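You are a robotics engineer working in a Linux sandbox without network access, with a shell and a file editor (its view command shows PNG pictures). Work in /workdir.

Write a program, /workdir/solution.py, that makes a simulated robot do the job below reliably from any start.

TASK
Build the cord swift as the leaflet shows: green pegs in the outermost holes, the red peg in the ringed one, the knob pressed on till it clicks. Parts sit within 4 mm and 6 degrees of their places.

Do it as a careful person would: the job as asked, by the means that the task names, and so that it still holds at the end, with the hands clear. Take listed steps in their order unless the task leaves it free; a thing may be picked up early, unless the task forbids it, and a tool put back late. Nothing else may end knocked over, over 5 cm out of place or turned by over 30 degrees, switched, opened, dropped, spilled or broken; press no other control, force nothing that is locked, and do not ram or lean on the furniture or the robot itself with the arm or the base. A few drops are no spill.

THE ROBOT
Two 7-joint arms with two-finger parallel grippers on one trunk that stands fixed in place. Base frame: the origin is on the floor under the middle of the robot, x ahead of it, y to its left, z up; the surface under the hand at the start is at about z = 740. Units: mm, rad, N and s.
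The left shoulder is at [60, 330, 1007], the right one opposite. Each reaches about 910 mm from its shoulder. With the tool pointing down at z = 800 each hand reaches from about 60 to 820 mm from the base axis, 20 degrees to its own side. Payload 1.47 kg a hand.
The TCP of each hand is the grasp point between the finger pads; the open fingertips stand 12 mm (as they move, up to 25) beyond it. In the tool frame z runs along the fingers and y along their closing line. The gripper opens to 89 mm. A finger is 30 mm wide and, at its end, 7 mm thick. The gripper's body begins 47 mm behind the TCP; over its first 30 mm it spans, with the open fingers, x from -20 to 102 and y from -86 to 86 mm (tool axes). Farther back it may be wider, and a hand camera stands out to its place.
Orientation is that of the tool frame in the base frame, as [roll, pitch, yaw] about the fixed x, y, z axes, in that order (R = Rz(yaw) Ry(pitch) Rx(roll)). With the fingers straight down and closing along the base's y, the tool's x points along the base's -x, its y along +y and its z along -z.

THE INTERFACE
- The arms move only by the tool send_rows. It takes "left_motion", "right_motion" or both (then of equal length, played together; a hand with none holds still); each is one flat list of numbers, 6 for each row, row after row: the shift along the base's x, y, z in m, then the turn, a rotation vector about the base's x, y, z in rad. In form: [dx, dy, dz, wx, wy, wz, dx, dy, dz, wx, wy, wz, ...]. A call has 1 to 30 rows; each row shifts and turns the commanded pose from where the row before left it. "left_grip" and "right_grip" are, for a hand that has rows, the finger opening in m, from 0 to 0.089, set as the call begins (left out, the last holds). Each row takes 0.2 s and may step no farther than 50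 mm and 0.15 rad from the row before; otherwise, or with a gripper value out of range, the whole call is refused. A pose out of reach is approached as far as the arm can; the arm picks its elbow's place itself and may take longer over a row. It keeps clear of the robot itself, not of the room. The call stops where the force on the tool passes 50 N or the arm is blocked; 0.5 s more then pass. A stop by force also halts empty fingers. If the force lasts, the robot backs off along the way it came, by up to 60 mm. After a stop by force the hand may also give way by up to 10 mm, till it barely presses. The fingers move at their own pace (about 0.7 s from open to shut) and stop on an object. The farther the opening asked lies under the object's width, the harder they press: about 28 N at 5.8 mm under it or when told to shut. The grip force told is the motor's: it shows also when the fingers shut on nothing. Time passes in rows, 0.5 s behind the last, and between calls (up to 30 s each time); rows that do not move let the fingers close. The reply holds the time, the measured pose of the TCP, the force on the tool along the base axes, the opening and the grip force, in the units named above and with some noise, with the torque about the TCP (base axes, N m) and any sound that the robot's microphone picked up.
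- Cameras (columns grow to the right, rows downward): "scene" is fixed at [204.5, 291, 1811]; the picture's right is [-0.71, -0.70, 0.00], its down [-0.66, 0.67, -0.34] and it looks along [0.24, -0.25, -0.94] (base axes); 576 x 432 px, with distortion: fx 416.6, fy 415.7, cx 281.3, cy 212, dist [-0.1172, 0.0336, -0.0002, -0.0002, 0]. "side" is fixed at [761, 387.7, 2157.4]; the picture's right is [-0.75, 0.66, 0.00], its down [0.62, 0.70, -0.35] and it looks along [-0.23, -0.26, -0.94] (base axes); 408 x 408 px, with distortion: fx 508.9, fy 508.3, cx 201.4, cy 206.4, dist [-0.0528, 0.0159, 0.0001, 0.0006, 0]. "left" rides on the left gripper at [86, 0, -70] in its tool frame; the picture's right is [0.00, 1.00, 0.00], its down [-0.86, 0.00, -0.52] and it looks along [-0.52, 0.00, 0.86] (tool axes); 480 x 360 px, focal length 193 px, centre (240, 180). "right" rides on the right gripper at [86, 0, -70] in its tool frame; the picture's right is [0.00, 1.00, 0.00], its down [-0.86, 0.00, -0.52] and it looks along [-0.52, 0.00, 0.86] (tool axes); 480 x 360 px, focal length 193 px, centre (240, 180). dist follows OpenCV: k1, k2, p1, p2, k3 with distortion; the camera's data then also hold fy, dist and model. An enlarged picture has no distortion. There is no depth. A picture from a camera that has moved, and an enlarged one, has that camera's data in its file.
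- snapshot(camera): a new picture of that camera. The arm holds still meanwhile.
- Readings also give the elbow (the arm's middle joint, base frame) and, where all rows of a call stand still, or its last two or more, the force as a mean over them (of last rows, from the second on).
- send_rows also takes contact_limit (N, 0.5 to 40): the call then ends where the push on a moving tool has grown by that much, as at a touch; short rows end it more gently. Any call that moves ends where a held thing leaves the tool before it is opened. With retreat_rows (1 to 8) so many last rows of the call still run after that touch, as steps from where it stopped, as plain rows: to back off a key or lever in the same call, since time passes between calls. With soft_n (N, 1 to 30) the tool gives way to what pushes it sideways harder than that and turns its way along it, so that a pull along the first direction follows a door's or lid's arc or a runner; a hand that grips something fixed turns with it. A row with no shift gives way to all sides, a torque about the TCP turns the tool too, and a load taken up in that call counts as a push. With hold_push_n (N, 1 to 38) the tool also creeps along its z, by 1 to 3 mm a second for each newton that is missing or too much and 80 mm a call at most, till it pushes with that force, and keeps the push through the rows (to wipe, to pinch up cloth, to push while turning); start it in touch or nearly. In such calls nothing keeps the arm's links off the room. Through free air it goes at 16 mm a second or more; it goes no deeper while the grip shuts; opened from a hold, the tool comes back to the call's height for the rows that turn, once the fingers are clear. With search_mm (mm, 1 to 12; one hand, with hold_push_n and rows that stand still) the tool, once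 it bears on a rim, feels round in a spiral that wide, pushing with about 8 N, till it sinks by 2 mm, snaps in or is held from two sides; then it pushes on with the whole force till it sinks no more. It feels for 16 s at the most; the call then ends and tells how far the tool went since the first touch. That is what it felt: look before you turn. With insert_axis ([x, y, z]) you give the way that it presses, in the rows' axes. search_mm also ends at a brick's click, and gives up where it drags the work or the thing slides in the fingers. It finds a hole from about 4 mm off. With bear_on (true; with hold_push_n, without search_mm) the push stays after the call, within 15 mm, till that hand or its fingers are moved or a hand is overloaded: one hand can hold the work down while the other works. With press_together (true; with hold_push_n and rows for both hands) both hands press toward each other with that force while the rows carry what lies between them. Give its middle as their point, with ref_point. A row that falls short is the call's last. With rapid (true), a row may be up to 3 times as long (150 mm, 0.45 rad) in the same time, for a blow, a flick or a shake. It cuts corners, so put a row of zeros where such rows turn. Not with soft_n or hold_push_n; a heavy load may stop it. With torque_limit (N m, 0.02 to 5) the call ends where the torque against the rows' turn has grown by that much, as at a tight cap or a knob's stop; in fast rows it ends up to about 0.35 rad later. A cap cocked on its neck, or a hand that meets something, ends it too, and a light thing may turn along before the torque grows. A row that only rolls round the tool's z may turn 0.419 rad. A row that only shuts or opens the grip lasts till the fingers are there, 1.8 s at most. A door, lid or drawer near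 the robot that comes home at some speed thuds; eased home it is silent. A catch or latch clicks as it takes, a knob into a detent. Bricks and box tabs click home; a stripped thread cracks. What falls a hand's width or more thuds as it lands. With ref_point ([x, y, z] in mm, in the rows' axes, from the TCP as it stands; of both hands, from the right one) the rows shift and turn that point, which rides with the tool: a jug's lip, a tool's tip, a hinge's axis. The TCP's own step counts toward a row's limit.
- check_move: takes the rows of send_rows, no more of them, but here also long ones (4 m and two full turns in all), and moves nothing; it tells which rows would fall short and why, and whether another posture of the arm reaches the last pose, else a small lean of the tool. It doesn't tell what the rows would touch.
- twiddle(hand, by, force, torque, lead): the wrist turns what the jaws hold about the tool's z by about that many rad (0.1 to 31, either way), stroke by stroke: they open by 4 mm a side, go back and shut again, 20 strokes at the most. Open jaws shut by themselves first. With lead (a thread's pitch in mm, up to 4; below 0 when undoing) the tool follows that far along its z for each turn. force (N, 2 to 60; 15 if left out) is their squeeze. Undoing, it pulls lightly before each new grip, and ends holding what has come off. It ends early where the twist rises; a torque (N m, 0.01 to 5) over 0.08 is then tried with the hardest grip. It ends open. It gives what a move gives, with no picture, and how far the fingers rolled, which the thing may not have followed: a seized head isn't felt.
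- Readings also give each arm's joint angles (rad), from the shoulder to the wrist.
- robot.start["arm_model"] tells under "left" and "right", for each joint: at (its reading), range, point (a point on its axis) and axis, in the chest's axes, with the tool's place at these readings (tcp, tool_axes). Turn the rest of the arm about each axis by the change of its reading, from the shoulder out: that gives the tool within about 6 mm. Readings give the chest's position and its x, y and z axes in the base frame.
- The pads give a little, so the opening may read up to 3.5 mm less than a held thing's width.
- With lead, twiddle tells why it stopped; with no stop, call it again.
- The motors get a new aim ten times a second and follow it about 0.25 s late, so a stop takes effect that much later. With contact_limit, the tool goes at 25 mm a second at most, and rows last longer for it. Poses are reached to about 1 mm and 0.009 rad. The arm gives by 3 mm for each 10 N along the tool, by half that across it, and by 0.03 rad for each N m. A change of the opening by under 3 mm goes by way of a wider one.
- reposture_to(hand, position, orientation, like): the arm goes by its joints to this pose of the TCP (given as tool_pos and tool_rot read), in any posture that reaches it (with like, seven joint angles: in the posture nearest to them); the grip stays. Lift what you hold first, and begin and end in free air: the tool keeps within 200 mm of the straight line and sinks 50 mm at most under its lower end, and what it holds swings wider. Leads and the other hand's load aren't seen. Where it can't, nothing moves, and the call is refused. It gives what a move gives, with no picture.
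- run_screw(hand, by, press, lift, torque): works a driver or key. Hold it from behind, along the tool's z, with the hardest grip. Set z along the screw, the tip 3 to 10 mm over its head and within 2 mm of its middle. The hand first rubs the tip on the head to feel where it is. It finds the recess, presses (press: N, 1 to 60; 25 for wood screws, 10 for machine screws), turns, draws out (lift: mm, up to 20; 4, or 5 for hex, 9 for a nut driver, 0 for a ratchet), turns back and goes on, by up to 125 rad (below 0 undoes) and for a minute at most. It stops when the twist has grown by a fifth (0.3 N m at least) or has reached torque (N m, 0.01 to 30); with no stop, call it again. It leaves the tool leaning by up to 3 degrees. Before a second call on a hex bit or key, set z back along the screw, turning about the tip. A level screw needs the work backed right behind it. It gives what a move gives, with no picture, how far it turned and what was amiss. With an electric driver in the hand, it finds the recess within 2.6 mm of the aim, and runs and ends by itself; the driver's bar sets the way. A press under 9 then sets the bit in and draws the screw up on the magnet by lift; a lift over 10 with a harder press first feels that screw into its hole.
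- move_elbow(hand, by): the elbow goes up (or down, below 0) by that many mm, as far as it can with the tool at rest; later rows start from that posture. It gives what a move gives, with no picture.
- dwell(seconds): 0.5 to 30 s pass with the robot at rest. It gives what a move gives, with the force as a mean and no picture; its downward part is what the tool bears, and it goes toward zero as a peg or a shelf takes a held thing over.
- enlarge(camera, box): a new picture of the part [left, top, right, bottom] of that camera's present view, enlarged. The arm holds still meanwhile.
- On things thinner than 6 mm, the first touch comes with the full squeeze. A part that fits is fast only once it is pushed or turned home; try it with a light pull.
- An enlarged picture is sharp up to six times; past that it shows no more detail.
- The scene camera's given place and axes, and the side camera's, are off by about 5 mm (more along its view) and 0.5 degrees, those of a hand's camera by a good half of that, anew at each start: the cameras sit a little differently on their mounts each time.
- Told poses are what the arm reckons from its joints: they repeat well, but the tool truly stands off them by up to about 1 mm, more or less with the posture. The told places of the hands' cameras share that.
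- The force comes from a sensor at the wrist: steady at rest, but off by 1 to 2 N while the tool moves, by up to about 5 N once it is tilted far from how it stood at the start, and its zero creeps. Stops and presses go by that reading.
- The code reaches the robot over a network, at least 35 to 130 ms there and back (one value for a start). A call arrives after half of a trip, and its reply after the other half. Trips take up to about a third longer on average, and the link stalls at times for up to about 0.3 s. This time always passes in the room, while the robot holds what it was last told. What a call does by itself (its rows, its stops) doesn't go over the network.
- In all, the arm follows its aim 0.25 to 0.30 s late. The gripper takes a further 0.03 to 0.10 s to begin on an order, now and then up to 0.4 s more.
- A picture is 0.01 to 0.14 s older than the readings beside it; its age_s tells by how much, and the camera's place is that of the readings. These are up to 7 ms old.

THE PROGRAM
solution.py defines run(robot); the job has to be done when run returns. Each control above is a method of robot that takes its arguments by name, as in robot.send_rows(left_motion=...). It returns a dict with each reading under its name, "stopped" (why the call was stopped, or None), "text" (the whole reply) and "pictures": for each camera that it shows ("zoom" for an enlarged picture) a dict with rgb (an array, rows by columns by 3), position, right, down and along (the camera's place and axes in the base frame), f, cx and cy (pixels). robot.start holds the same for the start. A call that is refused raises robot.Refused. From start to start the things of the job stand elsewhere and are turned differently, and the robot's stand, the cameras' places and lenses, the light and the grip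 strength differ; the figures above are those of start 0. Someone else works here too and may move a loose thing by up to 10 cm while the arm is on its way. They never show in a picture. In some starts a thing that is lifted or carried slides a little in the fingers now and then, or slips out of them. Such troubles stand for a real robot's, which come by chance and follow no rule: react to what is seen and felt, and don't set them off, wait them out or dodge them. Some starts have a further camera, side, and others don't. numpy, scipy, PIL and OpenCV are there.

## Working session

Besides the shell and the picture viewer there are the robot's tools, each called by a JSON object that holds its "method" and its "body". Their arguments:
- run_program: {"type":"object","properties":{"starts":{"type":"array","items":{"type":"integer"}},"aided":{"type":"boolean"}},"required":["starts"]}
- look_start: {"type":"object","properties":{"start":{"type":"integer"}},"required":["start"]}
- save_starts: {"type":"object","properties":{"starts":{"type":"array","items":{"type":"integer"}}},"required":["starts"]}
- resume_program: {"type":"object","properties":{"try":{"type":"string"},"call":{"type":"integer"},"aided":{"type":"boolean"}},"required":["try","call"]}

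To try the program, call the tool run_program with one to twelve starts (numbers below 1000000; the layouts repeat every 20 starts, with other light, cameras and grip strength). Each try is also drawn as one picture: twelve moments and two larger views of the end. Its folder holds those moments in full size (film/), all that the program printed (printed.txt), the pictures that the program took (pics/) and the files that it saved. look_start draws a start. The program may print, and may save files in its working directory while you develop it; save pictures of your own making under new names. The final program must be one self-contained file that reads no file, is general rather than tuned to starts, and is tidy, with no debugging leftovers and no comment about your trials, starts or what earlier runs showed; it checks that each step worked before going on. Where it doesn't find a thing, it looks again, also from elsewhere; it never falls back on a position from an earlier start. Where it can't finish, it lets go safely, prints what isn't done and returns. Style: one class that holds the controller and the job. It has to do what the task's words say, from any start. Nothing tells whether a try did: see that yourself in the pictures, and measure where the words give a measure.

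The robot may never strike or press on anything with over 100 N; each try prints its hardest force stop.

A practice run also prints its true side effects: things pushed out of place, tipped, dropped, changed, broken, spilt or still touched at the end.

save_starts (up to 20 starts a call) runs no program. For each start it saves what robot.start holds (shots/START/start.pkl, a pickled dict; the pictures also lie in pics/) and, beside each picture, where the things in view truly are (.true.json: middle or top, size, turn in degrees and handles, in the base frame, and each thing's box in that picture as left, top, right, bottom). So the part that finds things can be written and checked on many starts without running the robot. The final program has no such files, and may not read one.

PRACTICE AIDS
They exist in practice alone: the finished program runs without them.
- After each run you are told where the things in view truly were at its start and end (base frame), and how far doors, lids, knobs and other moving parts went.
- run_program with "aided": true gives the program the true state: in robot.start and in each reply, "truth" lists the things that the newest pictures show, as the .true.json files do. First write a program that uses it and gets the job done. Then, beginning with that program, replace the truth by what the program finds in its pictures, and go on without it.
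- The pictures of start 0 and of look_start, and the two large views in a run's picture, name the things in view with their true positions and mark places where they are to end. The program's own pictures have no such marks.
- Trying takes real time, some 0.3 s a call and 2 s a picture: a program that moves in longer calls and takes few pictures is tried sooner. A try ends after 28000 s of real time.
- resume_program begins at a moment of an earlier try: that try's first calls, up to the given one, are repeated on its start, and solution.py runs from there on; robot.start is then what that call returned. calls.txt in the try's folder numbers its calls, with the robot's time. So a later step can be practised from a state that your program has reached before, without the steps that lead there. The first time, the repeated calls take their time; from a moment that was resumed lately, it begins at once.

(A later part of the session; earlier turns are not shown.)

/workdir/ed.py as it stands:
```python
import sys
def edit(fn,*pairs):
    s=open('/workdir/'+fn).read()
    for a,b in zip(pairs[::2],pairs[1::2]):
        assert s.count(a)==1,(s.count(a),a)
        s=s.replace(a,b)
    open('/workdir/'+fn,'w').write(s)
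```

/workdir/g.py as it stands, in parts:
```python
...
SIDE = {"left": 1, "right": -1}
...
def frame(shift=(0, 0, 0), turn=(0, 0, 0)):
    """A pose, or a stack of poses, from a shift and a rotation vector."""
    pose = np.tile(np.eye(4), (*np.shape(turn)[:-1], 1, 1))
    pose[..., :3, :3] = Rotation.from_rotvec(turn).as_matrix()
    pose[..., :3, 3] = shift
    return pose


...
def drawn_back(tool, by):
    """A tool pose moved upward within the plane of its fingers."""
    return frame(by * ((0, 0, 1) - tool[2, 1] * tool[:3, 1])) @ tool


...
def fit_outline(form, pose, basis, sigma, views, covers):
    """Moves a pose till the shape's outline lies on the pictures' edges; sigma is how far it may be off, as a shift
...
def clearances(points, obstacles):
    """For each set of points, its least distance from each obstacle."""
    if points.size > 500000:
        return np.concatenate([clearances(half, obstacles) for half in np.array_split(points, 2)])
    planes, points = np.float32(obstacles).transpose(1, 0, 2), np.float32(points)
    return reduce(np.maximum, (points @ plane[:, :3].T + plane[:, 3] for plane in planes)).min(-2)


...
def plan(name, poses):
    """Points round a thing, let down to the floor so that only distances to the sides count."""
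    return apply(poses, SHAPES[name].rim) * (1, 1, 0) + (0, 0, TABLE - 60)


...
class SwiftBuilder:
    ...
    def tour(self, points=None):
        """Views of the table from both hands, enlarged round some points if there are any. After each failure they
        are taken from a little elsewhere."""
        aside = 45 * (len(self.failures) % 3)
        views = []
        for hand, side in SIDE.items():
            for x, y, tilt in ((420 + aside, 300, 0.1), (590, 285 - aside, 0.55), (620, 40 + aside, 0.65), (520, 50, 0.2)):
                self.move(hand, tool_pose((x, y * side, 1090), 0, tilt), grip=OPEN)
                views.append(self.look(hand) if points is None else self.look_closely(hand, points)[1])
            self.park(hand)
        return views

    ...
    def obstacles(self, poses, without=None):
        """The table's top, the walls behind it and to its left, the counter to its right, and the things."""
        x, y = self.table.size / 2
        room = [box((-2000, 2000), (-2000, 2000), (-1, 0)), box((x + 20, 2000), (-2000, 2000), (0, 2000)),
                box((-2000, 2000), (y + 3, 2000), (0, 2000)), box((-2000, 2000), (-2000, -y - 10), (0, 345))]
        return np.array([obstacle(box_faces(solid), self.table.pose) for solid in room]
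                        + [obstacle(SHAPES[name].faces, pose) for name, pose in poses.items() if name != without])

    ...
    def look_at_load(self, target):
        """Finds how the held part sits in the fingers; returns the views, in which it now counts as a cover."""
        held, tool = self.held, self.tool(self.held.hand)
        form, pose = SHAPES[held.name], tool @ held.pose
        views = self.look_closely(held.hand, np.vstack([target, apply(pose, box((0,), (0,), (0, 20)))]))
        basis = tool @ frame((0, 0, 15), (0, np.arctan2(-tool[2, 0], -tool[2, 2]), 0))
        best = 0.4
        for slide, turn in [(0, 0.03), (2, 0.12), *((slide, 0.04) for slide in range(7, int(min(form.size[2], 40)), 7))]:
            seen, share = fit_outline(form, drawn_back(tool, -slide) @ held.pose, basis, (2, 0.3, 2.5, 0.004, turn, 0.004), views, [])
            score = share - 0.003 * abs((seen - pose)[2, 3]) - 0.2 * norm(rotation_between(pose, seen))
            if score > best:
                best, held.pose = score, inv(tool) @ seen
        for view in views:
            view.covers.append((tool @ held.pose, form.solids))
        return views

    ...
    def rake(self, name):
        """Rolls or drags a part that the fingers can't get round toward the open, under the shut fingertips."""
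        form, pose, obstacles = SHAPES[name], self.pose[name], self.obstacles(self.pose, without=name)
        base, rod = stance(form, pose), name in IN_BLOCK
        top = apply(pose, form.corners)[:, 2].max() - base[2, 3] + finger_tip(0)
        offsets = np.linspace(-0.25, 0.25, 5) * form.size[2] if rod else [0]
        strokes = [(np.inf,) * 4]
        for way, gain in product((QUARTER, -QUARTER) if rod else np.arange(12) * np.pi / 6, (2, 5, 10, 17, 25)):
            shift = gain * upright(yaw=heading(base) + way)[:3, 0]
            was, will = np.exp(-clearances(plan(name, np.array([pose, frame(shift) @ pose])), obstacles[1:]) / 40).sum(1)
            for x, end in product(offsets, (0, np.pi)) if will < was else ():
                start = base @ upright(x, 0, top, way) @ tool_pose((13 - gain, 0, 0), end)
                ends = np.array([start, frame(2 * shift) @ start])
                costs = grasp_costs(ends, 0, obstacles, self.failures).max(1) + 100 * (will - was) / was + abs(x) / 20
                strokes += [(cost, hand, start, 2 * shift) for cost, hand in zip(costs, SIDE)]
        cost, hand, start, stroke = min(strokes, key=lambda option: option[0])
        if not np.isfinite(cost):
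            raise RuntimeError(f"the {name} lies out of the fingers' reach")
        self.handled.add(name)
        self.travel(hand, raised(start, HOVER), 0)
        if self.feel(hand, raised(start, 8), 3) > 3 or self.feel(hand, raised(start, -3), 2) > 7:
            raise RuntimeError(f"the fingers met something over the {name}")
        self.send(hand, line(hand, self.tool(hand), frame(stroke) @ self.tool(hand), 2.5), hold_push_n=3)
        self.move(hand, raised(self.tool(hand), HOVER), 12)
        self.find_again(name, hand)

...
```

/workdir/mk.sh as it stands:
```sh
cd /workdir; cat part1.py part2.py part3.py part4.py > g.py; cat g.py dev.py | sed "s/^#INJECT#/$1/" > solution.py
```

```bash
cd /workdir; mkdir -p old/v7; cp part*.py old/v7/; cat > /tmp/e.py <<'EOF'
import sys; sys.path.insert(0,'/workdir')
from ed import edit
edit('part4.py',
'''        views = []
        for hand, side in SIDE.items():
            for x, y, tilt in ((420 + aside, 300, 0.1), (590, 285 - aside, 0.55), (620, 40 + aside, 0.65), (520, 50, 0.2)):
''','''        stations = (420 + aside, 300, 0.1), (590, 285 - aside, 0.55), (620, 40 + aside, 0.65), (520, 50, 0.2)
        views = []
        for hand, side in SIDE.items():
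            for x, y, tilt in stations:
''',
'''        best = 0.4
        for slide, turn in [(0, 0.03), (2, 0.12), *((slide, 0.04) for slide in range(7, int(min(form.size[2], 40)), 7))]:
            seen, share = fit_outline(form, drawn_back(tool, -slide) @ held.pose, basis, (2, 0.3, 2.5, 0.004, turn, 0.004), views, [])
''','''        slides = range(7, int(min(form.size[2], 40)), 7)
        best = 0.4
        for slide, turn in [(0, 0.03), (2, 0.12), *((slide, 0.04) for slide in slides)]:
            guess = drawn_back(tool, -slide) @ held.pose
            seen, share = fit_outline(form, guess, basis, (2, 0.3, 2.5, 0.004, turn, 0.004), views, [])
''',
'''            was, will = np.exp(-clearances(plan(name, np.array([pose, frame(shift) @ pose])), obstacles[1:]) / 40).sum(1)
''','''            gaps = clearances(plan(name, np.array([pose, frame(shift) @ pose])), obstacles[1:])
            was, will = np.exp(-gaps / 40).sum(1)
''')
EOF
python3 /tmp/e.py; sh mk.sh; awk 'length>120' g.py | wc -l
cat > /tmp/un.py <<'EOF'
import ast,re,collections
src=open('/workdir/g.py').read(); t=ast.parse(src)
loads=collections.Counter(n.id for n in ast.walk(t) if isinstance(n,ast.Name) and isinstance(n.ctx,ast.Load))
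attrs=collections.Counter(n.attr for n in ast.walk(t) if isinstance(n,ast.Attribute) and isinstance(n.ctx,ast.Load))
for n in t.body:
    if isinstance(n,ast.FunctionDef) and not loads[n.name]: print('unused fn',n.name)
    if isinstance(n,ast.Assign):
        for x in n.targets:
            if isinstance(x,ast.Name) and not loads[x.id]: print('unused const',x.id)
    if isinstance(n,(ast.Import,ast.ImportFrom)):
        for a in n.names:
            if not loads[a.asname or a.name]: print('unused import',a.name)
    if isinstance(n,ast.ClassDef):
        for m in n.body:
            if isinstance(m,ast.FunctionDef) and not attrs[m.name]: print('unused method',m.name)
for f in ast.walk(t):
    if isinstance(f,ast.FunctionDef):
        st={n.id for n in ast.walk(f) if isinstance(n,ast.Name) and isinstance(n.ctx,ast.Store)}|{a.arg for a in f.args.args}
        ld={n.id for n in ast.walk(f) if isinstance(n,ast.Name) and isinstance(n.ctx,ast.Load)}
        u=st-ld-{'_','self'}
        if u: print(f.name,u)
for n in ast.walk(t):
    if isinstance(n,ast.Call) and getattr(n.func,'id','')=='SimpleNamespace':
        for k in n.keywords:
            if not attrs[k.arg]: print('unused field',k.arg)
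EOF
python3 /tmp/un.py; cat t7.py | head -30
```

```text
0
unused method __init__
unused fn run
# planner + kinematics dry run
from fake import *; import sys,time
np.set_printoptions(precision=2,suppress=True,linewidth=200)
class Dry(SwiftBuilder):
    def upthrust(s,h): return 0
    def fit(s,n,p,*a): return p,1
    def track(s,*a): return 1
    def look_at_load(s,*a): return []
    def look_closely(s,*a): return [0,0]
    def look(s,*a): return 0
    def settled(s,n,p,v): return p
    def grab(s,n,g):
        s.robot.obj=SHAPES[n].size[1]; s.robot.tag=n; s.out+=f" {n[0]}{n.split()[-1][:2]}:{g.hand[0]}{g.cost:.0f}"; return super().grab(n,g)
    def shift(s,n,spot): s.out+=' MOVE'; super().shift(n,spot)
    def park(s,h):
        k=len(s.robot.rec); super().park(h)
        for r in s.robot.rec[k:]:
            if r.kind=='rp': s.pc=min(s.pc,clearances(apply(r.T,hand_skin(round(r.w))),s.obstacles(s.pose)).min())
def make(n):
    R=Fake(n); B=Dry(R); B.out=''; B.pc=999; B.table,B.pose=pickle.load(open(f'v/scene{n%20}.pkl','rb'))
    for h in SIDE: B.unfold(h); B.park(h); B.mount[h]=np.eye(4)
    R.rec=[]; R.rps=0
    return B
def report(B):
    R=B.robot; wall=B.table.pose[1,3]+B.table.size[1]/2
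    r=min((r for r in R.rec if r.h=='left'),key=lambda r:wall-r.P[3,1],default=R.rec[0]); aa=min(R.rec[::2],key=lambda r:gap(spine(r.T,r.P),spine(r.To,r.Po)))
    hg=min(gap(apply(r.T,hand_skin(round(r.w))),apply(r.To,hand_skin(89))) for r in sorted(R.rec,key=lambda r:norm((r.T-r.To)[:3,3]))[:40])
    return f"hands {hg:.0f} elbow {wall-r.P[3,1]:.0f}({r.tag[:7]} {r.kind}) arms {gap(spine(aa.T,aa.P),spine(aa.To,aa.Po)):.0f} park {B.pc:.0f} q3 {max(abs(r.q[2]) for r in R.rec):.1f} q5 {max(abs(r.q[4]) for r in R.rec):.1f} q7 {max(abs(r.q[6]) for r in R.rec):.1f} rp {R.rps} short {[r.tag for r in R.rec if r.kind=='short']}"
if __name__=='__main__':
  for n in map(int,sys.argv[1:]):
```

```bash
cd /workdir; sh mk.sh; cp g.py solution.py; python3 -c "import solution"; cp g.py old/v7/g_clean.py
```

```text
(no output)
```

{"method": "run_program", "body": {"starts": [1000,1001,1002,1003,1004,1005,1006,1007,1008,1009,1010,1011]}}

```text
start 1000: the program ran to its end; ended at 597 s after 426 calls; force stops 0; side effects: none; picture: runs/032_start1000/film.png
truly, at the start (base frame, mm): pale swift foot middle [485.0, 78.0, 754.0], turned 155.0 degrees; dark swift foot middle [437.0, 223.0, 754.0], turned -11.0 degrees; white spacer middle [296.0, 41.0, 750.0], turned 30.0 degrees; pale swift arm middle [566.0, 397.0, 750.0], turned -33.0 degrees; dark swift arm middle [435.0, -177.0, 750.0], turned 11.0 degrees; long green peg middle [450.0, -278.0, 803.0], turned -95.0 degrees; long green peg middle [498.0, -282.0, 803.0], turned -95.0 degrees; long green peg middle [593.0, -290.0, 803.0], turned -95.0 degrees; long green peg middle [641.0, -294.0, 803.0], turned -95.0 degrees; short red peg middle [545.0, -286.0, 778.0], turned -95.0 degrees;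 brass collar middle [254.0, -352.0, 745.0], turned -178.0 degrees; steel axle middle [689.0, -298.0, 792.0], turned -95.0 degrees; yellow ball knob middle [387.0, -375.0, 754.0], turned 74.0 degrees; peg block middle [569.0, -288.0, 754.0], turned -5.0 degrees; cord swift leaflet middle [759.0, 49.0, 873.0], turned -89.0 degrees
truly, at the end (base frame, mm): pale swift foot middle [449.0, 49.0, 754.0], turned 135.0 degrees; dark swift foot middle [449.0, 50.0, 754.0], turned 45.0 degrees; white spacer middle [449.0, 50.0, 778.0], turned 9.0 degrees; pale swift arm middle [448.0, 50.0, 798.0], turned -44.0 degrees; dark swift arm middle [448.0, 50.0, 798.0], turned 46.0 degrees; long green peg middle [564.0, -60.0, 849.0], turned -59.0 degrees; long green peg middle [333.0, 161.0, 849.0], turned 42.0 degrees; long green peg middle [560.0, 165.0, 849.0], turned -31.0 degrees; long green peg middle [337.0, -65.0, 849.0], turned -78.0 degrees; short red peg middle [504.0, 108.0, 824.0], turned -120.0 degrees; brass collar middle [448.0, 50.0, 813.0], turned -120.0 degrees; steel axle middle [449.0, 50.0, 787.0], turned -32.0 degrees; yellow ball knob middle [448.0, 50.0, 833.0], turned 120.0 degrees
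The swift is built.

start 1001: the program ran to its end; ended at 830 s after 575 calls; force stops 0; side effects: none; picture: runs/032_start1001/film.png
truly, at the start (base frame, mm): pale swift foot middle [706.0, -16.0, 754.0], turned -176.0 degrees; dark swift foot middle [598.0, 224.0, 754.0], turned 6.0 degrees; white spacer middle [746.0, 125.0, 750.0], turned 178.0 degrees; pale swift arm middle [720.0, 392.0, 750.0], turned -22.0 degrees; dark swift arm middle [655.0, -146.0, 750.0], turned -10.0 degrees; long green peg middle [484.0, -255.0, 803.0], turned -107.0 degrees; long green peg middle [530.0, -269.0, 803.0], turned -107.0 degrees; long green peg middle [622.0, -298.0, 803.0], turned -107.0 degrees; long green peg middle [668.0, -312.0, 803.0], turned -107.0 degrees; short red peg middle [576.0, -283.0, 778.0], turned -107.0 degrees; brass collar middle [522.0, 146.0, 745.0], turned -67.0 degrees; steel axle middle [714.0, -326.0, 792.0], turned -107.0 degrees; yellow ball knob middle [627.0, 53.0, 754.0], turned -49.0 degrees; peg block middle [599.0, -291.0, 754.0], turned -17.0 degrees
truly, at the end (base frame, mm): pale swift foot middle [601.0, -89.0, 754.0], turned 120.0 degrees; dark swift foot middle [601.0, -90.0, 754.0], turned 30.0 degrees; white spacer middle [601.0, -90.0, 778.0], turned 130.0 degrees; pale swift arm middle [602.0, -90.0, 798.0], turned -59.0 degrees; dark swift arm middle [602.0, -90.0, 798.0], turned 31.0 degrees; long green peg middle [683.0, -228.0, 849.0], turned -94.0 degrees; long green peg middle [520.0, 48.0, 849.0], turned -76.0 degrees; long green peg middle [739.0, -9.0, 849.0], turned -48.0 degrees; long green peg middle [464.0, -172.0, 849.0], turned -138.0 degrees; short red peg middle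 [671.0, -49.0, 824.0], turned -69.0 degrees; brass collar middle [602.0, -90.0, 813.0], turned -156.0 degrees; steel axle middle [601.0, -90.0, 787.0], turned -161.0 degrees; yellow ball knob middle [602.0, -90.0, 833.0], turned -94.0 degrees
Trouble: the axle does not go into its place
The swift is built.

start 1002: the program ran to its end; ended at 685 s after 469 calls; force stops 0; side effects: none; picture: runs/032_start1002/film.png
truly, at the start (base frame, mm): pale swift foot middle [651.0, 76.0, 754.0], turned -82.0 degrees; dark swift foot middle [651.0, 543.0, 754.0], turned -1.0 degrees; white spacer middle [612.0, 347.0, 750.0], turned -174.0 degrees; pale swift arm middle [656.0, 452.0, 750.0], turned 10.0 degrees; dark swift arm middle [749.0, 59.0, 750.0], turned -89.0 degrees; long green peg middle [490.0, -205.0, 803.0], turned -109.0 degrees; long green peg middle [536.0, -220.0, 803.0], turned -109.0 degrees; long green peg middle [627.0, -251.0, 803.0], turned -109.0 degrees; long green peg middle [672.0, -266.0, 803.0], turned -109.0 degrees; short red peg middle [581.0, -235.0, 778.0], turned -109.0 degrees; brass collar middle [619.0, -116.0, 745.0], turned -100.0 degrees; steel axle middle [717.0, -281.0, 792.0], turned -109.0 degrees; yellow ball knob middle [552.0, -11.0, 754.0], turned 12.0 degrees; peg block middle [604.0, -243.0, 754.0], turned -19.0 degrees
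truly, at the end (base frame, mm): pale swift foot middle [558.0, 3.0, 754.0], turned -45.0 degrees; dark swift foot middle [558.0, 3.0, 754.0], turned 45.0 degrees; white spacer middle [559.0, 3.0, 778.0], turned 137.0 degrees; pale swift arm middle [560.0, 3.0, 798.0], turned -44.0 degrees; dark swift arm middle [560.0, 3.0, 798.0], turned 46.0 degrees; long green peg middle [674.0, -108.0, 849.0], turned -79.0 degrees; long green peg middle [445.0, 115.0, 849.0], turned -77.0 degrees; long green peg middle [672.0, 118.0, 849.0], turned -44.0 degrees; long green peg middle [448.0, -111.0, 849.0], turned -94.0 degrees; short red peg middle [616.0, 61.0, 824.0], turned -46.0 degrees; brass collar middle [560.0, 3.0, 813.0], turned -90.0 degrees; steel axle middle [559.0, 3.0, 787.0], turned -52.0 degrees; yellow ball knob middle [561.0, 3.0, 833.0], turned 55.0 degrees
The swift is built.

start 1003: the program ran to its end; ended at 620 s after 444 calls; force stops 0; side effects: none; picture: runs/032_start1003/film.png
truly, at the start (base frame, mm): pale swift foot middle [652.0, 164.0, 754.0], turned 3.0 degrees; dark swift foot middle [657.0, 269.0, 754.0], turned -3.0 degrees; white spacer middle [487.0, 69.0, 750.0], turned -28.0 degrees; pale swift arm middle [705.0, 440.0, 750.0], turned -177.0 degrees; dark swift arm middle [678.0, -163.0, 750.0], turned -4.0 degrees; long green peg middle [506.0, -243.0, 803.0], turned -89.0 degrees; long green peg middle [554.0, -242.0, 803.0], turned -89.0 degrees; long green peg middle [650.0, -241.0, 803.0], turned -89.0 degrees; long green peg middle [698.0, -241.0, 803.0], turned -89.0 degrees; short red peg middle [602.0, -242.0, 778.0], turned -89.0 degrees; brass collar middle [796.0, 52.0, 745.0], turned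 -25.0 degrees; steel axle middle [746.0, -240.0, 792.0], turned -89.0 degrees; yellow ball knob middle [533.0, -383.0, 754.0], turned -172.0 degrees
truly, at the end (base frame, mm): pale swift foot middle [560.0, 12.0, 754.0], turned -135.0 degrees; dark swift foot middle [560.0, 12.0, 754.0], turned -45.0 degrees; white spacer middle [560.0, 12.0, 778.0], turned -48.0 degrees; pale swift arm middle [561.0, 12.0, 798.0], turned -135.0 degrees; dark swift arm middle [561.0, 12.0, 798.0], turned -45.0 degrees; long green peg middle [674.0, 125.0, 849.0], turned -162.0 degrees; long green peg middle [447.0, -100.0, 849.0], turned -56.0 degrees; long green peg middle [674.0, -101.0, 849.0], turned -80.0 degrees; long green peg middle [448.0, 125.0, 849.0], turned 3.0 degrees; short red peg middle [617.0, -44.0, 824.0], turned -58.0 degrees; brass collar middle [561.0, 12.0, 813.0], turned 5.0 degrees; steel axle middle [560.0, 12.0, 787.0], turned -58.0 degrees; yellow ball knob middle [561.0, 12.0, 833.0], turned -157.0 degrees
The swift is built.

start 1004: the program ran to its end; ended at 604 s after 446 calls; force stops 0; side effects: none; picture: runs/032_start1004/film.png
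truly, at the start (base frame, mm): pale swift foot middle [512.0, 41.0, 754.0], turned -88.0 degrees; dark swift foot middle [477.0, 271.0, 754.0], turned -4.0 degrees; white spacer middle [328.0, 19.0, 750.0], turned -178.0 degrees; pale swift arm middle [488.0, 422.0, 750.0], turned 171.0 degrees; dark swift arm middle [420.0, 41.0, 750.0], turned -80.0 degrees; long green peg middle [429.0, -265.0, 803.0], turned -107.0 degrees; long green peg middle [475.0, -279.0, 803.0], turned -107.0 degrees; long green peg middle [567.0, -307.0, 803.0], turned -107.0 degrees; long green peg middle [613.0, -322.0, 803.0], turned -107.0 degrees; short red peg middle [521.0, -293.0, 778.0], turned -107.0 degrees; brass collar middle [502.0, 340.0, 745.0], turned 60.0 degrees; steel axle middle [659.0, -336.0, 792.0], turned -107.0 degrees; yellow ball knob middle [621.0, -49.0, 754.0], turned 0.0 degrees; peg block middle [544.0, -300.0, 754.0], turned -17.0 degrees; cord swift leaflet middle [792.0, 69.0, 873.0], turned -83.0 degrees
truly, at the end (base frame, mm): pale swift foot middle [467.0, -29.0, 754.0], turned -60.0 degrees; dark swift foot middle [467.0, -29.0, 754.0], turned 30.0 degrees; white spacer middle [467.0, -29.0, 778.0], turned 166.0 degrees; pale swift arm middle [468.0, -29.0, 798.0], turned 121.0 degrees; dark swift arm middle [468.0, -29.0, 798.0], turned 31.0 degrees; long green peg middle [550.0, -166.0, 849.0], turned -76.0 degrees; long green peg middle [386.0, 109.0, 849.0], turned -60.0 degrees; long green peg middle [606.0, 53.0, 849.0], turned -56.0 degrees; long green peg middle [331.0, -111.0, 849.0], turned -79.0 degrees; short red peg middle [537.0, 12.0, 824.0], turned -71.0 degrees; brass collar middle [468.0, -29.0, 813.0], turned -4.0 degrees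; steel axle middle [468.0, -29.0, 787.0], turned -60.0 degrees; yellow ball knob middle [469.0, -28.0, 833.0], turned 62.0 degrees
The swift is built.

start 1005: the program ran to its end; ended at 670 s after 482 calls; force stops 0; side effects: none; picture: runs/032_start1005/film.png
truly, at the start (base frame, mm): pale swift foot middle [502.0, -105.0, 754.0], turned -82.0 degrees; dark swift foot middle [487.0, 215.0, 754.0], turned 5.0 degrees; white spacer middle [654.0, 62.0, 750.0], turned 74.0 degrees; pale swift arm middle [481.0, 316.0, 750.0], turned 171.0 degrees; dark swift arm middle [535.0, -306.0, 750.0], turned -3.0 degrees; long green peg middle [445.0, -407.0, 803.0], turned -82.0 degrees; long green peg middle [492.0, -400.0, 803.0], turned -82.0 degrees; long green peg middle [587.0, -387.0, 803.0], turned -82.0 degrees; long green peg middle [635.0, -381.0, 803.0], turned -82.0 degrees; short red peg middle [540.0, -394.0, 778.0], turned -82.0 degrees; brass collar middle [608.0, -93.0, 745.0], turned 17.0 degrees; steel axle middle [683.0, -374.0, 792.0], turned -82.0 degrees; yellow ball knob middle [414.0, -79.0, 754.0], turned 7.0 degrees; peg block middle [564.0, -391.0, 754.0], turned 8.0 degrees
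truly, at the end (base frame, mm): pale swift foot middle [522.0, 13.0, 754.0], turned -15.0 degrees; dark swift foot middle [521.0, 13.0, 754.0], turned -105.0 degrees; white spacer middle [521.0, 13.0, 778.0], turned 30.0 degrees; pale swift arm middle [520.0, 12.0, 798.0], turned 165.0 degrees; dark swift arm middle [520.0, 12.0, 798.0], turned 75.0 degrees; long green peg middle [674.0, -30.0, 849.0], turned -69.0 degrees; long green peg middle [366.0, 55.0, 849.0], turned -58.0 degrees; long green peg middle [562.0, 167.0, 849.0], turned -31.0 degrees; long green peg middle [479.0, -142.0, 849.0], turned -46.0 degrees; short red peg middle [541.0, 90.0, 824.0], turned -64.0 degrees; brass collar middle [520.0, 13.0, 813.0], turned -16.0 degrees; steel axle middle [521.0, 13.0, 787.0], turned -71.0 degrees; yellow ball knob middle [519.0, 12.0, 833.0], turned 17.0 degrees
Trouble: the fingers did not get hold of the knob
The swift is built.

start 1006: the program ran to its end; ended at 651 s after 477 calls; force stops 0; side effects: none; picture: runs/032_start1006/film.png
truly, at the start (base frame, mm): pale swift foot middle [727.0, 173.0, 754.0], turned 65.0 degrees; dark swift foot middle [586.0, 517.0, 754.0], turned -180.0 degrees; white spacer middle [599.0, 163.0, 750.0], turned 85.0 degrees; pale swift arm middle [628.0, 366.0, 750.0], turned 8.0 degrees; dark swift arm middle [669.0, -131.0, 750.0], turned -1.0 degrees; long green peg middle [602.0, -198.0, 803.0], turned -99.0 degrees; long green peg middle [649.0, -206.0, 803.0], turned -99.0 degrees; long green peg middle [744.0, -221.0, 803.0], turned -99.0 degrees; long green peg middle [791.0, -229.0, 803.0], turned -99.0 degrees; short red peg middle [696.0, -213.0, 778.0], turned -99.0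 degrees; brass collar middle [590.0, -14.0, 745.0], turned 54.0 degrees; steel axle middle [838.0, -237.0, 792.0], turned -99.0 degrees; yellow ball knob middle [686.0, -19.0, 754.0], turned -158.0 degrees; battery charger middle [787.0, -670.0, 1103.0], turned -90.0 degrees; battery pack middle [800.0, -670.0, 1148.0], turned -90.0 degrees; left unit top drawer middle [753.0, -915.0, 936.0], slid to 0.0 (shut 0.0, open 420.0)
truly, at the end (base frame, mm): pale swift foot middle [556.0, 3.0, 754.0], turned -45.0 degrees; dark swift foot middle [556.0, 3.0, 754.0], turned -135.0 degrees; white spacer middle [556.0, 2.0, 778.0], turned 54.0 degrees; pale swift arm middle [555.0, 2.0, 798.0], turned -46.0 degrees; dark swift arm middle [555.0, 2.0, 798.0], turned 44.0 degrees; long green peg middle [665.0, -114.0, 849.0], turned -79.0 degrees; long green peg middle [445.0, 118.0, 849.0], turned -98.0 degrees; long green peg middle [671.0, 112.0, 849.0], turned -68.0 degrees; long green peg middle [439.0, -108.0, 849.0], turned -28.0 degrees; short red peg middle [613.0, 57.0, 824.0], turned -64.0 degrees; brass collar middle [555.0, 2.0, 813.0], turned -5.0 degrees; steel axle middle [555.0, 2.0, 787.0], turned 8.0 degrees; yellow ball knob middle [554.0, 2.0, 833.0], turned 142.0 degrees
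truly, parts that move: left unit top drawer slides from 0 (shut) to 420 (open) mm: 0 at the start, 0 to 0 on the way, 0 at the end
The swift is built.

start 1007: the program ran to its end; ended at 597 s after 439 calls; force stops 0; side effects: none; picture: runs/032_start1007/film.png
truly, at the start (base frame, mm): pale swift foot middle [613.0, 0.0, 754.0], turned 66.0 degrees; dark swift foot middle [501.0, 221.0, 754.0], turned -1.0 degrees; white spacer middle [486.0, -149.0, 750.0], turned -80.0 degrees; pale swift arm middle [568.0, 334.0, 750.0], turned 170.0 degrees; dark swift arm middle [679.0, -262.0, 750.0], turned 8.0 degrees; long green peg middle [514.0, -367.0, 803.0], turned -115.0 degrees; long green peg middle [558.0, -388.0, 803.0], turned -115.0 degrees; long green peg middle [644.0, -429.0, 803.0], turned -115.0 degrees; long green peg middle [688.0, -450.0, 803.0], turned -115.0 degrees; short red peg middle [601.0, -408.0, 778.0], turned -115.0 degrees; brass collar middle [492.0, 23.0, 745.0], turned 40.0 degrees; steel axle middle [731.0, -470.0, 792.0], turned -115.0 degrees; yellow ball knob middle [406.0, 85.0, 754.0], turned 83.0 degrees; peg block middle [623.0, -419.0, 754.0], turned -25.0 degrees
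truly, at the end (base frame, mm): pale swift foot middle [516.0, -109.0, 754.0], turned 60.0 degrees; dark swift foot middle [516.0, -109.0, 754.0], turned -30.0 degrees; white spacer middle [517.0, -109.0, 778.0], turned -33.0 degrees; pale swift arm middle [518.0, -109.0, 798.0], turned 62.0 degrees; dark swift arm middle [518.0, -109.0, 798.0], turned -28.0 degrees; long green peg middle [442.0, -250.0, 849.0], turned -79.0 degrees; long green peg middle [594.0, 32.0, 849.0], turned -125.0 degrees; long green peg middle [659.0, -184.0, 849.0], turned -78.0 degrees; long green peg middle [376.0, -34.0, 849.0], turned -61.0 degrees; short red peg middle [589.0, -146.0, 824.0], turned -108.0 degrees; brass collar middle [518.0, -109.0, 813.0], turned -23.0 degrees; steel axle middle [517.0, -109.0, 787.0], turned -63.0 degrees; yellow ball knob middle [519.0, -109.0, 833.0], turned 68.0 degrees
The swift is built.

start 1008: the program ran to its end; ended at 725 s after 502 calls; force stops 0; side effects: none; picture: runs/032_start1008/film.png
truly, at the start (base frame, mm): pale swift foot middle [668.0, 14.0, 754.0], turned 54.0 degrees; dark swift foot middle [710.0, 278.0, 754.0], turned 4.0 degrees; white spacer middle [513.0, 239.0, 750.0], turned -50.0 degrees; pale swift arm middle [732.0, 417.0, 750.0], turned 15.0 degrees; dark swift arm middle [634.0, -226.0, 750.0], turned 0.0 degrees; long green peg middle [489.0, -289.0, 803.0], turned -90.0 degrees; long green peg middle [537.0, -290.0, 803.0], turned -90.0 degrees; long green peg middle [633.0, -290.0, 803.0], turned -90.0 degrees; long green peg middle [681.0, -290.0, 803.0], turned -90.0 degrees; short red peg middle [585.0, -290.0, 778.0], turned -90.0 degrees; brass collar middle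 [656.0, 178.0, 745.0], turned -156.0 degrees; steel axle middle [729.0, -290.0, 792.0], turned -90.0 degrees; yellow ball knob middle [816.0, -45.0, 754.0], turned -151.0 degrees; peg block middle [609.0, -290.0, 754.0], turned 0.0 degrees
truly, at the end (base frame, mm): pale swift foot middle [581.0, -25.0, 754.0], turned -45.0 degrees; dark swift foot middle [581.0, -25.0, 754.0], turned 45.0 degrees; white spacer middle [581.0, -25.0, 778.0], turned -78.0 degrees; pale swift arm middle [581.0, -25.0, 798.0], turned -45.0 degrees; dark swift arm middle [581.0, -25.0, 798.0], turned 45.0 degrees; long green peg middle [694.0, -138.0, 849.0], turned -107.0 degrees; long green peg middle [468.0, 88.0, 849.0], turned -39.0 degrees; long green peg middle [695.0, 88.0, 849.0], turned 40.0 degrees; long green peg middle [468.0, -138.0, 849.0], turned -49.0 degrees; short red peg middle [638.0, 32.0, 824.0], turned -100.0 degrees; brass collar middle [581.0, -25.0, 813.0], turned 126.0 degrees; steel axle middle [581.0, -25.0, 787.0], turned -42.0 degrees; yellow ball knob middle [581.0, -25.0, 833.0], turned -91.0 degrees
Trouble: the pale foot has not stayed where it was put
The swift is built.

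start 1009: the program ran to its end; ended at 1222 s after 904 calls; force stops 0; side effects: none; picture: runs/032_start1009/film.png
truly, at the start (base frame, mm): pale swift foot middle [570.0, -126.0, 754.0], turned -162.0 degrees; dark swift foot middle [652.0, 261.0, 754.0], turned -6.0 degrees; white spacer middle [634.0, 48.0, 750.0], turned -66.0 degrees; pale swift arm middle [525.0, 393.0, 750.0], turned -15.0 degrees; dark swift arm middle [580.0, -233.0, 750.0], turned 3.0 degrees; long green peg middle [462.0, -310.0, 803.0], turned -108.0 degrees; long green peg middle [508.0, -325.0, 803.0], turned -108.0 degrees; long green peg middle [599.0, -355.0, 803.0], turned -108.0 degrees; long green peg middle [644.0, -370.0, 803.0], turned -108.0 degrees; short red peg middle [553.0, -340.0, 778.0], turned -108.0 degrees; brass collar middle [561.0, 89.0, 745.0], turned -77.0 degrees; steel axle middle [690.0, -385.0, 792.0], turned -108.0 degrees; yellow ball knob middle [418.0, 60.0, 754.0], turned 80.0 degrees; peg block middle [576.0, -347.0, 754.0], turned -18.0 degrees
truly, at the end (base frame, mm): pale swift foot middle [518.0, -38.0, 754.0], turned 180.0 degrees; dark swift foot middle [518.0, -38.0, 754.0], turned -90.0 degrees; white spacer middle [518.0, -38.0, 778.0], turned -33.0 degrees; pale swift arm middle [519.0, -39.0, 798.0], turned 0.0 degrees; dark swift arm middle [519.0, -39.0, 798.0], turned 90.0 degrees; long green peg middle [462.0, -310.0, 803.0], turned -108.0 degrees; long green peg middle [508.0, -325.0, 803.0], turned -108.0 degrees; long green peg middle [599.0, -355.0, 803.0], turned -108.0 degrees; long green peg middle [644.0, -370.0, 803.0], turned -108.0 degrees; short red peg middle [553.0, -340.0, 778.0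], turned -108.0 degrees; brass collar middle [518.0, -39.0, 813.0], turned -65.0 degrees; steel axle middle [519.0, -38.0, 787.0], turned -48.0 degrees; yellow ball knob middle [489.0, 127.0, 754.0], turned 20.0 degrees
Trouble: the dark foot has slipped out of the fingers
Trouble: the knob has slipped out of the fingers
Trouble: the knob is not where it was
Trouble: the knob is not where it was
Trouble: the knob is not where it was
Trouble: the knob is not where it was
Trouble: the knob is not where it was
Trouble: the knob is not where it was
Trouble: the knob is not where it was
Trouble: the knob is not where it was
Trouble: the knob is not where it was
Trouble: the knob is not where it was
Trouble: the knob is not where it was
Not put on: knob, green peg 1, green peg 2, green peg 3, green peg 4, red peg.

start 1010: the program ran to its end; ended at 729 s after 490 calls; force stops 0; side effects: none; picture: runs/032_start1010/film.png
truly, at the start (base frame, mm): pale swift foot middle [486.0, 182.0, 754.0], turned 177.0 degrees; dark swift foot middle [518.0, 303.0, 754.0], turned -14.0 degrees; white spacer middle [312.0, 264.0, 750.0], turned -74.0 degrees; pale swift arm middle [487.0, 495.0, 750.0], turned 141.0 degrees; dark swift arm middle [569.0, -23.0, 750.0], turned -127.0 degrees; long green peg middle [285.0, -238.0, 803.0], turned -87.0 degrees; long green peg middle [333.0, -235.0, 803.0], turned -87.0 degrees; long green peg middle [429.0, -231.0, 803.0], turned -87.0 degrees; long green peg middle [477.0, -229.0, 803.0], turned -87.0 degrees; short red peg middle [381.0, -233.0, 778.0], turned -87.0 degrees; brass collar middle [379.0, -113.0, 745.0], turned -122.0 degrees; steel axle middle [525.0, -226.0, 792.0], turned -87.0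 degrees; yellow ball knob middle [423.0, -351.0, 754.0], turned 145.0 degrees; peg block middle [405.0, -232.0, 754.0], turned 3.0 degrees; cord swift leaflet middle [811.0, 128.0, 873.0], turned -90.0 degrees
truly, at the end (base frame, mm): pale swift foot middle [375.0, 39.0, 754.0], turned -135.0 degrees; dark swift foot middle [375.0, 39.0, 754.0], turned -45.0 degrees; white spacer middle [374.0, 40.0, 778.0], turned -111.0 degrees; pale swift arm middle [374.0, 40.0, 798.0], turned -133.0 degrees; dark swift arm middle [373.0, 40.0, 798.0], turned -43.0 degrees; long green peg middle [483.0, 157.0, 849.0], turned -49.0 degrees; long green peg middle [264.0, -77.0, 849.0], turned -39.0 degrees; long green peg middle [490.0, -69.0, 849.0], turned -57.0 degrees; long green peg middle [256.0, 149.0, 849.0], turned 25.0 degrees; short red peg middle [432.0, -15.0, 824.0], turned -3.0 degrees; brass collar middle [373.0, 40.0, 813.0], turned -77.0 degrees; steel axle middle [374.0, 40.0, 787.0], turned -48.0 degrees; yellow ball knob middle [373.0, 41.0, 833.0], turned 158.0 degrees
Trouble: the dark arm is not where it was
The swift is built.

start 1011: the program ran to its end; ended at 701 s after 488 calls; force stops 0; side effects: none; picture: runs/032_start1011/film.png
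truly, at the start (base frame, mm): pale swift foot middle [567.0, 178.0, 754.0], turned 173.0 degrees; dark swift foot middle [612.0, 301.0, 754.0], turned 2.0 degrees; white spacer middle [581.0, 28.0, 750.0], turned 69.0 degrees; pale swift arm middle [577.0, 395.0, 750.0], turned 4.0 degrees; dark swift arm middle [658.0, -130.0, 750.0], turned -21.0 degrees; long green peg middle [468.0, -314.0, 803.0], turned -76.0 degrees; long green peg middle [514.0, -303.0, 803.0], turned -76.0 degrees; long green peg middle [608.0, -279.0, 803.0], turned -76.0 degrees; long green peg middle [654.0, -267.0, 803.0], turned -76.0 degrees; short red peg middle [561.0, -291.0, 778.0], turned -76.0 degrees; brass collar middle [486.0, 19.0, 745.0], turned 143.0 degrees; steel axle middle [701.0, -256.0, 792.0], turned -76.0 degrees; yellow ball knob middle [697.0, 11.0, 754.0], turned 36.0 degrees; battery charger middle [737.0, -720.0, 1103.0], turned -90.0 degrees; battery pack middle [750.0, -720.0, 1148.0], turned -90.0 degrees; left unit top drawer middle [703.0, -965.0, 936.0], slid to 0.0 (shut 0.0, open 420.0)
truly, at the end (base frame, mm): pale swift foot middle [546.0, -51.0, 754.0], turned 150.0 degrees; dark swift foot middle [546.0, -51.0, 754.0], turned -120.0 degrees; white spacer middle [545.0, -51.0, 778.0], turned 112.0 degrees; pale swift arm middle [545.0, -50.0, 798.0], turned -32.0 degrees; dark swift arm middle [545.0, -50.0, 798.0], turned 58.0 degrees; long green peg middle [681.0, -134.0, 849.0], turned -66.0 degrees; long green peg middle [409.0, 35.0, 849.0], turned -61.0 degrees; long green peg middle [630.0, 86.0, 849.0], turned -68.0 degrees; long green peg middle [460.0, -185.0, 849.0], turned -60.0 degrees; short red peg middle [588.0, 18.0, 824.0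], turned -65.0 degrees; brass collar middle [545.0, -50.0, 813.0], turned 145.0 degrees; steel axle middle [545.0, -50.0, 787.0], turned -62.0 degrees; yellow ball knob middle [545.0, -49.0, 833.0], turned 4.0 degrees
truly, parts that move: left unit top drawer slides from 0 (shut) to 420 (open) mm: 0 at the start, 0 to 0 on the way, 0 at the end
The swift is built.
```

```bash
cd /workdir; ls runs/032_start1009 runs/032_start1009/film; ls runs/032_start1009/pics | wc -l; ls runs/032_start1009/pics | grep png | tail -150 | tr '\n' ' ' | cut -c1-2500; echo; sed -n 1,5p runs/032_start1009/calls.txt | cut -c1-200
```

```text
runs/032_start1009:
calls.txt
film
film.png
pics
printed.txt
solution.py

runs/032_start1009/film:
00_0s.png
01_40s.png
02_89s.png
03_132s.png
04_196s.png
05_309s.png
06_386s.png
07_531s.png
08_729s.png
09_948s.png
10_1058s.png
11_1222s.png
772
643_left.png 644_zoom.png 648_right.png 649_zoom.png 651_right.png 652_zoom.png 654_right.png 655_zoom.png 657_right.png 658_zoom.png 666_right.png 667_zoom.png 671_left.png 673_left.png 675_left.png 677_left.png 680_right.png 682_right.png 685_right.png 687_right.png 690_left.png 691_zoom.png 693_left.png 694_zoom.png 696_left.png 697_zoom.png 699_left.png 700_zoom.png 703_right.png 704_zoom.png 706_right.png 707_zoom.png 709_right.png 710_zoom.png 712_right.png 713_zoom.png 719_left.png 720_zoom.png 725_left.png 727_left.png 729_left.png 731_left.png 734_right.png 736_right.png 738_right.png 740_right.png 743_left.png 744_zoom.png 746_left.png 747_zoom.png 749_left.png 750_zoom.png 752_left.png 753_zoom.png 756_right.png 757_zoom.png 759_right.png 760_zoom.png 762_right.png 763_zoom.png 765_right.png 766_zoom.png 775_right.png 776_zoom.png 780_left.png 782_left.png 784_left.png 786_left.png 789_right.png 791_right.png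 793_right.png 795_right.png 798_left.png 799_zoom.png 801_left.png 802_zoom.png 804_left.png 805_zoom.png 807_left.png 808_zoom.png 811_right.png 812_zoom.png 814_right.png 815_zoom.png 818_right.png 819_zoom.png 821_right.png 822_zoom.png 828_left.png 829_zoom.png 833_left.png 835_left.png 837_left.png 839_left.png 842_right.png 844_right.png 846_right.png 848_right.png 851_left.png 852_zoom.png 854_left.png 855_zoom.png 857_left.png 858_zoom.png 860_left.png 861_zoom.png 864_right.png 865_zoom.png 868_right.png 869_zoom.png 871_right.png 872_zoom.png 874_right.png 875_zoom.png 883_right.png 884_zoom.png 888_left.png 890_left.png 892_left.png 894_left.png 897_right.png 899_right.png 901_right.png 903_right.png 906_left.png 907_zoom.png 909_left.png 910_zoom.png 913_left.png 914_zoom.png 916_left.png 917_zoom.png 920_right.png 921_zoom.png 923_right.png 924_zoom.png 926_right.png 927_zoom.png 929_right.png 930_zoom.png 936_left.png 937_zoom.png 941_left.png 943_left.png 945_left.png 947_left.png 950_right.png 952_right.png 954_right.png 956_right.png 

1 1.0 s send_rows
2 7.1 s send_rows
3 8.7 s send_rows
4 9.7 s reposture_to
5 11.5 s send_rows
```

View /workdir/runs/032_start1009/film.png

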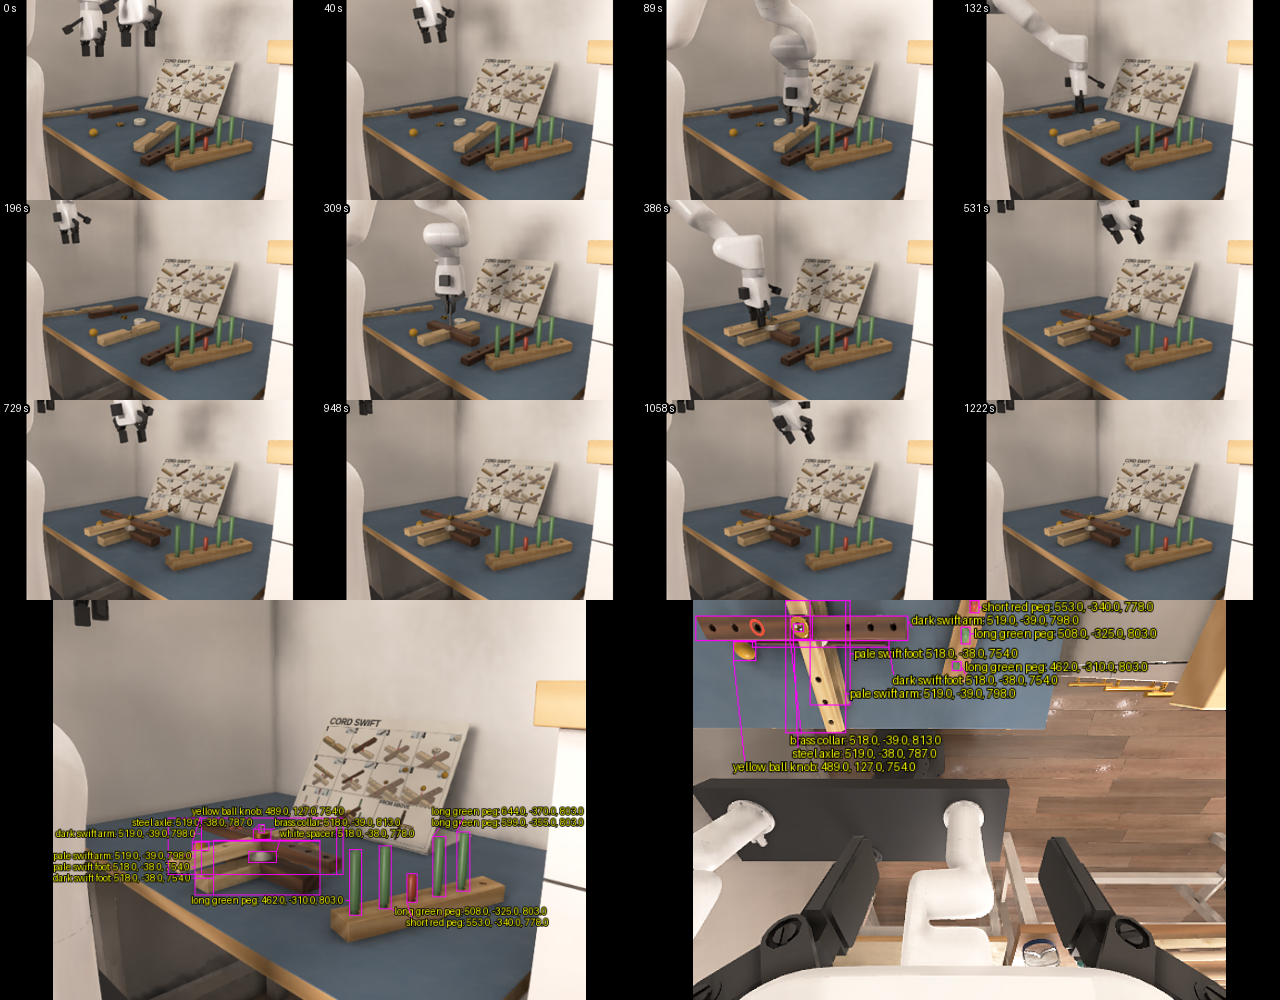

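```bash
cd /workdir; cat q15.py | head -30; python3 - <<'EOF'
import cv2,numpy as np
d='runs/032_start1009/pics/'
import glob,os
fs=sorted(glob.glob(d+'*.png'),key=lambda f:int(os.path.basename(f).split('_')[0]))
names=[os.path.basename(f) for f in fs]
print([n for n in names if 330<int(n.split('_')[0])<450])
sel=['666_right','667_zoom','719_left','720_zoom','775_right','776_zoom','828_left','829_zoom']
ims=[cv2.resize(cv2.imread(d+s+'.png'),(400,300)) for s in sel]
cv2.imwrite('v/a.png',np.vstack([np.hstack(ims[:4]),np.hstack(ims[4:])]))
EOF
```

```text
# q15.py RUN_startN x y z first last [colour]: crops round a point in views
import sys,pickle,cv2,numpy as np
from g import *
V,F,S=pickle.load(open(f'runs/{sys.argv[1]}/fits.pkl','rb'))
def mk(i):
    d=V[i]; return SimpleNamespace(rgb=np.float32(cv2.imdecode(d['jpg'],1)),pose=d['pose'],focal=d['focal'],centre=d['centre'],covers=d['covers'],colours=None)
if __name__=='__main__':
  P=np.array([list(map(float,sys.argv[2:5]))]); T=[]
  for i in range(int(sys.argv[5]),int(sys.argv[6])):
    v=mk(i); px,d=project(v,P); r=45*v.focal/d[0]
    M=np.array([[r/70,0,px[0,0]-r],[0,r/70,px[0,1]-r]])
    w=lambda im: cv2.warpAffine(im,M,(140,140),flags=cv2.WARP_INVERSE_MAP|cv2.INTER_LINEAR)
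    c=colours(v)[sys.argv[7] if len(sys.argv)>7 else 'yellow']
    T.append(np.vstack([w(v.rgb),w(np.dstack([c*255]*3))]))
    print(i,sample(v,v.rgb,(P+[[9,0,5]])[None])[0,0].round(),sample(v,v.rgb,(P+[[30,0,-5]])[None])[0,0].round())
  cv2.imwrite('v/a.png',np.hstack(T)[...,::-1])
['331_zoom.png', '342_left.png', '344_left.png', '346_left.png', '348_left.png', '351_right.png', '354_right.png', '356_right.png', '358_right.png', '361_left.png', '362_zoom.png', '364_left.png', '365_zoom.png', '367_left.png', '368_zoom.png', '370_left.png', '371_zoom.png', '374_right.png', '375_zoom.png', '377_right.png', '378_zoom.png', '381_right.png', '382_zoom.png', '384_right.png', '385_zoom.png', '391_left.png', '392_zoom.png', '396_left.png', '398_left.png', '400_left.png', '403_left.png', '406_right.png', '408_right.png', '410_right.png', '412_right.png', '415_left.png', '416_zoom.png', '418_left.png', '419_zoom.png', '421_left.png', '422_zoom.png', '424_left.png', '425_zoom.png', '429_right.png', '430_zoom.png', '432_right.png', '433_zoom.png', '435_right.png', '436_zoom.png', '438_right.png', '439_zoom.png', '447_right.png', '448_zoom.png']
```

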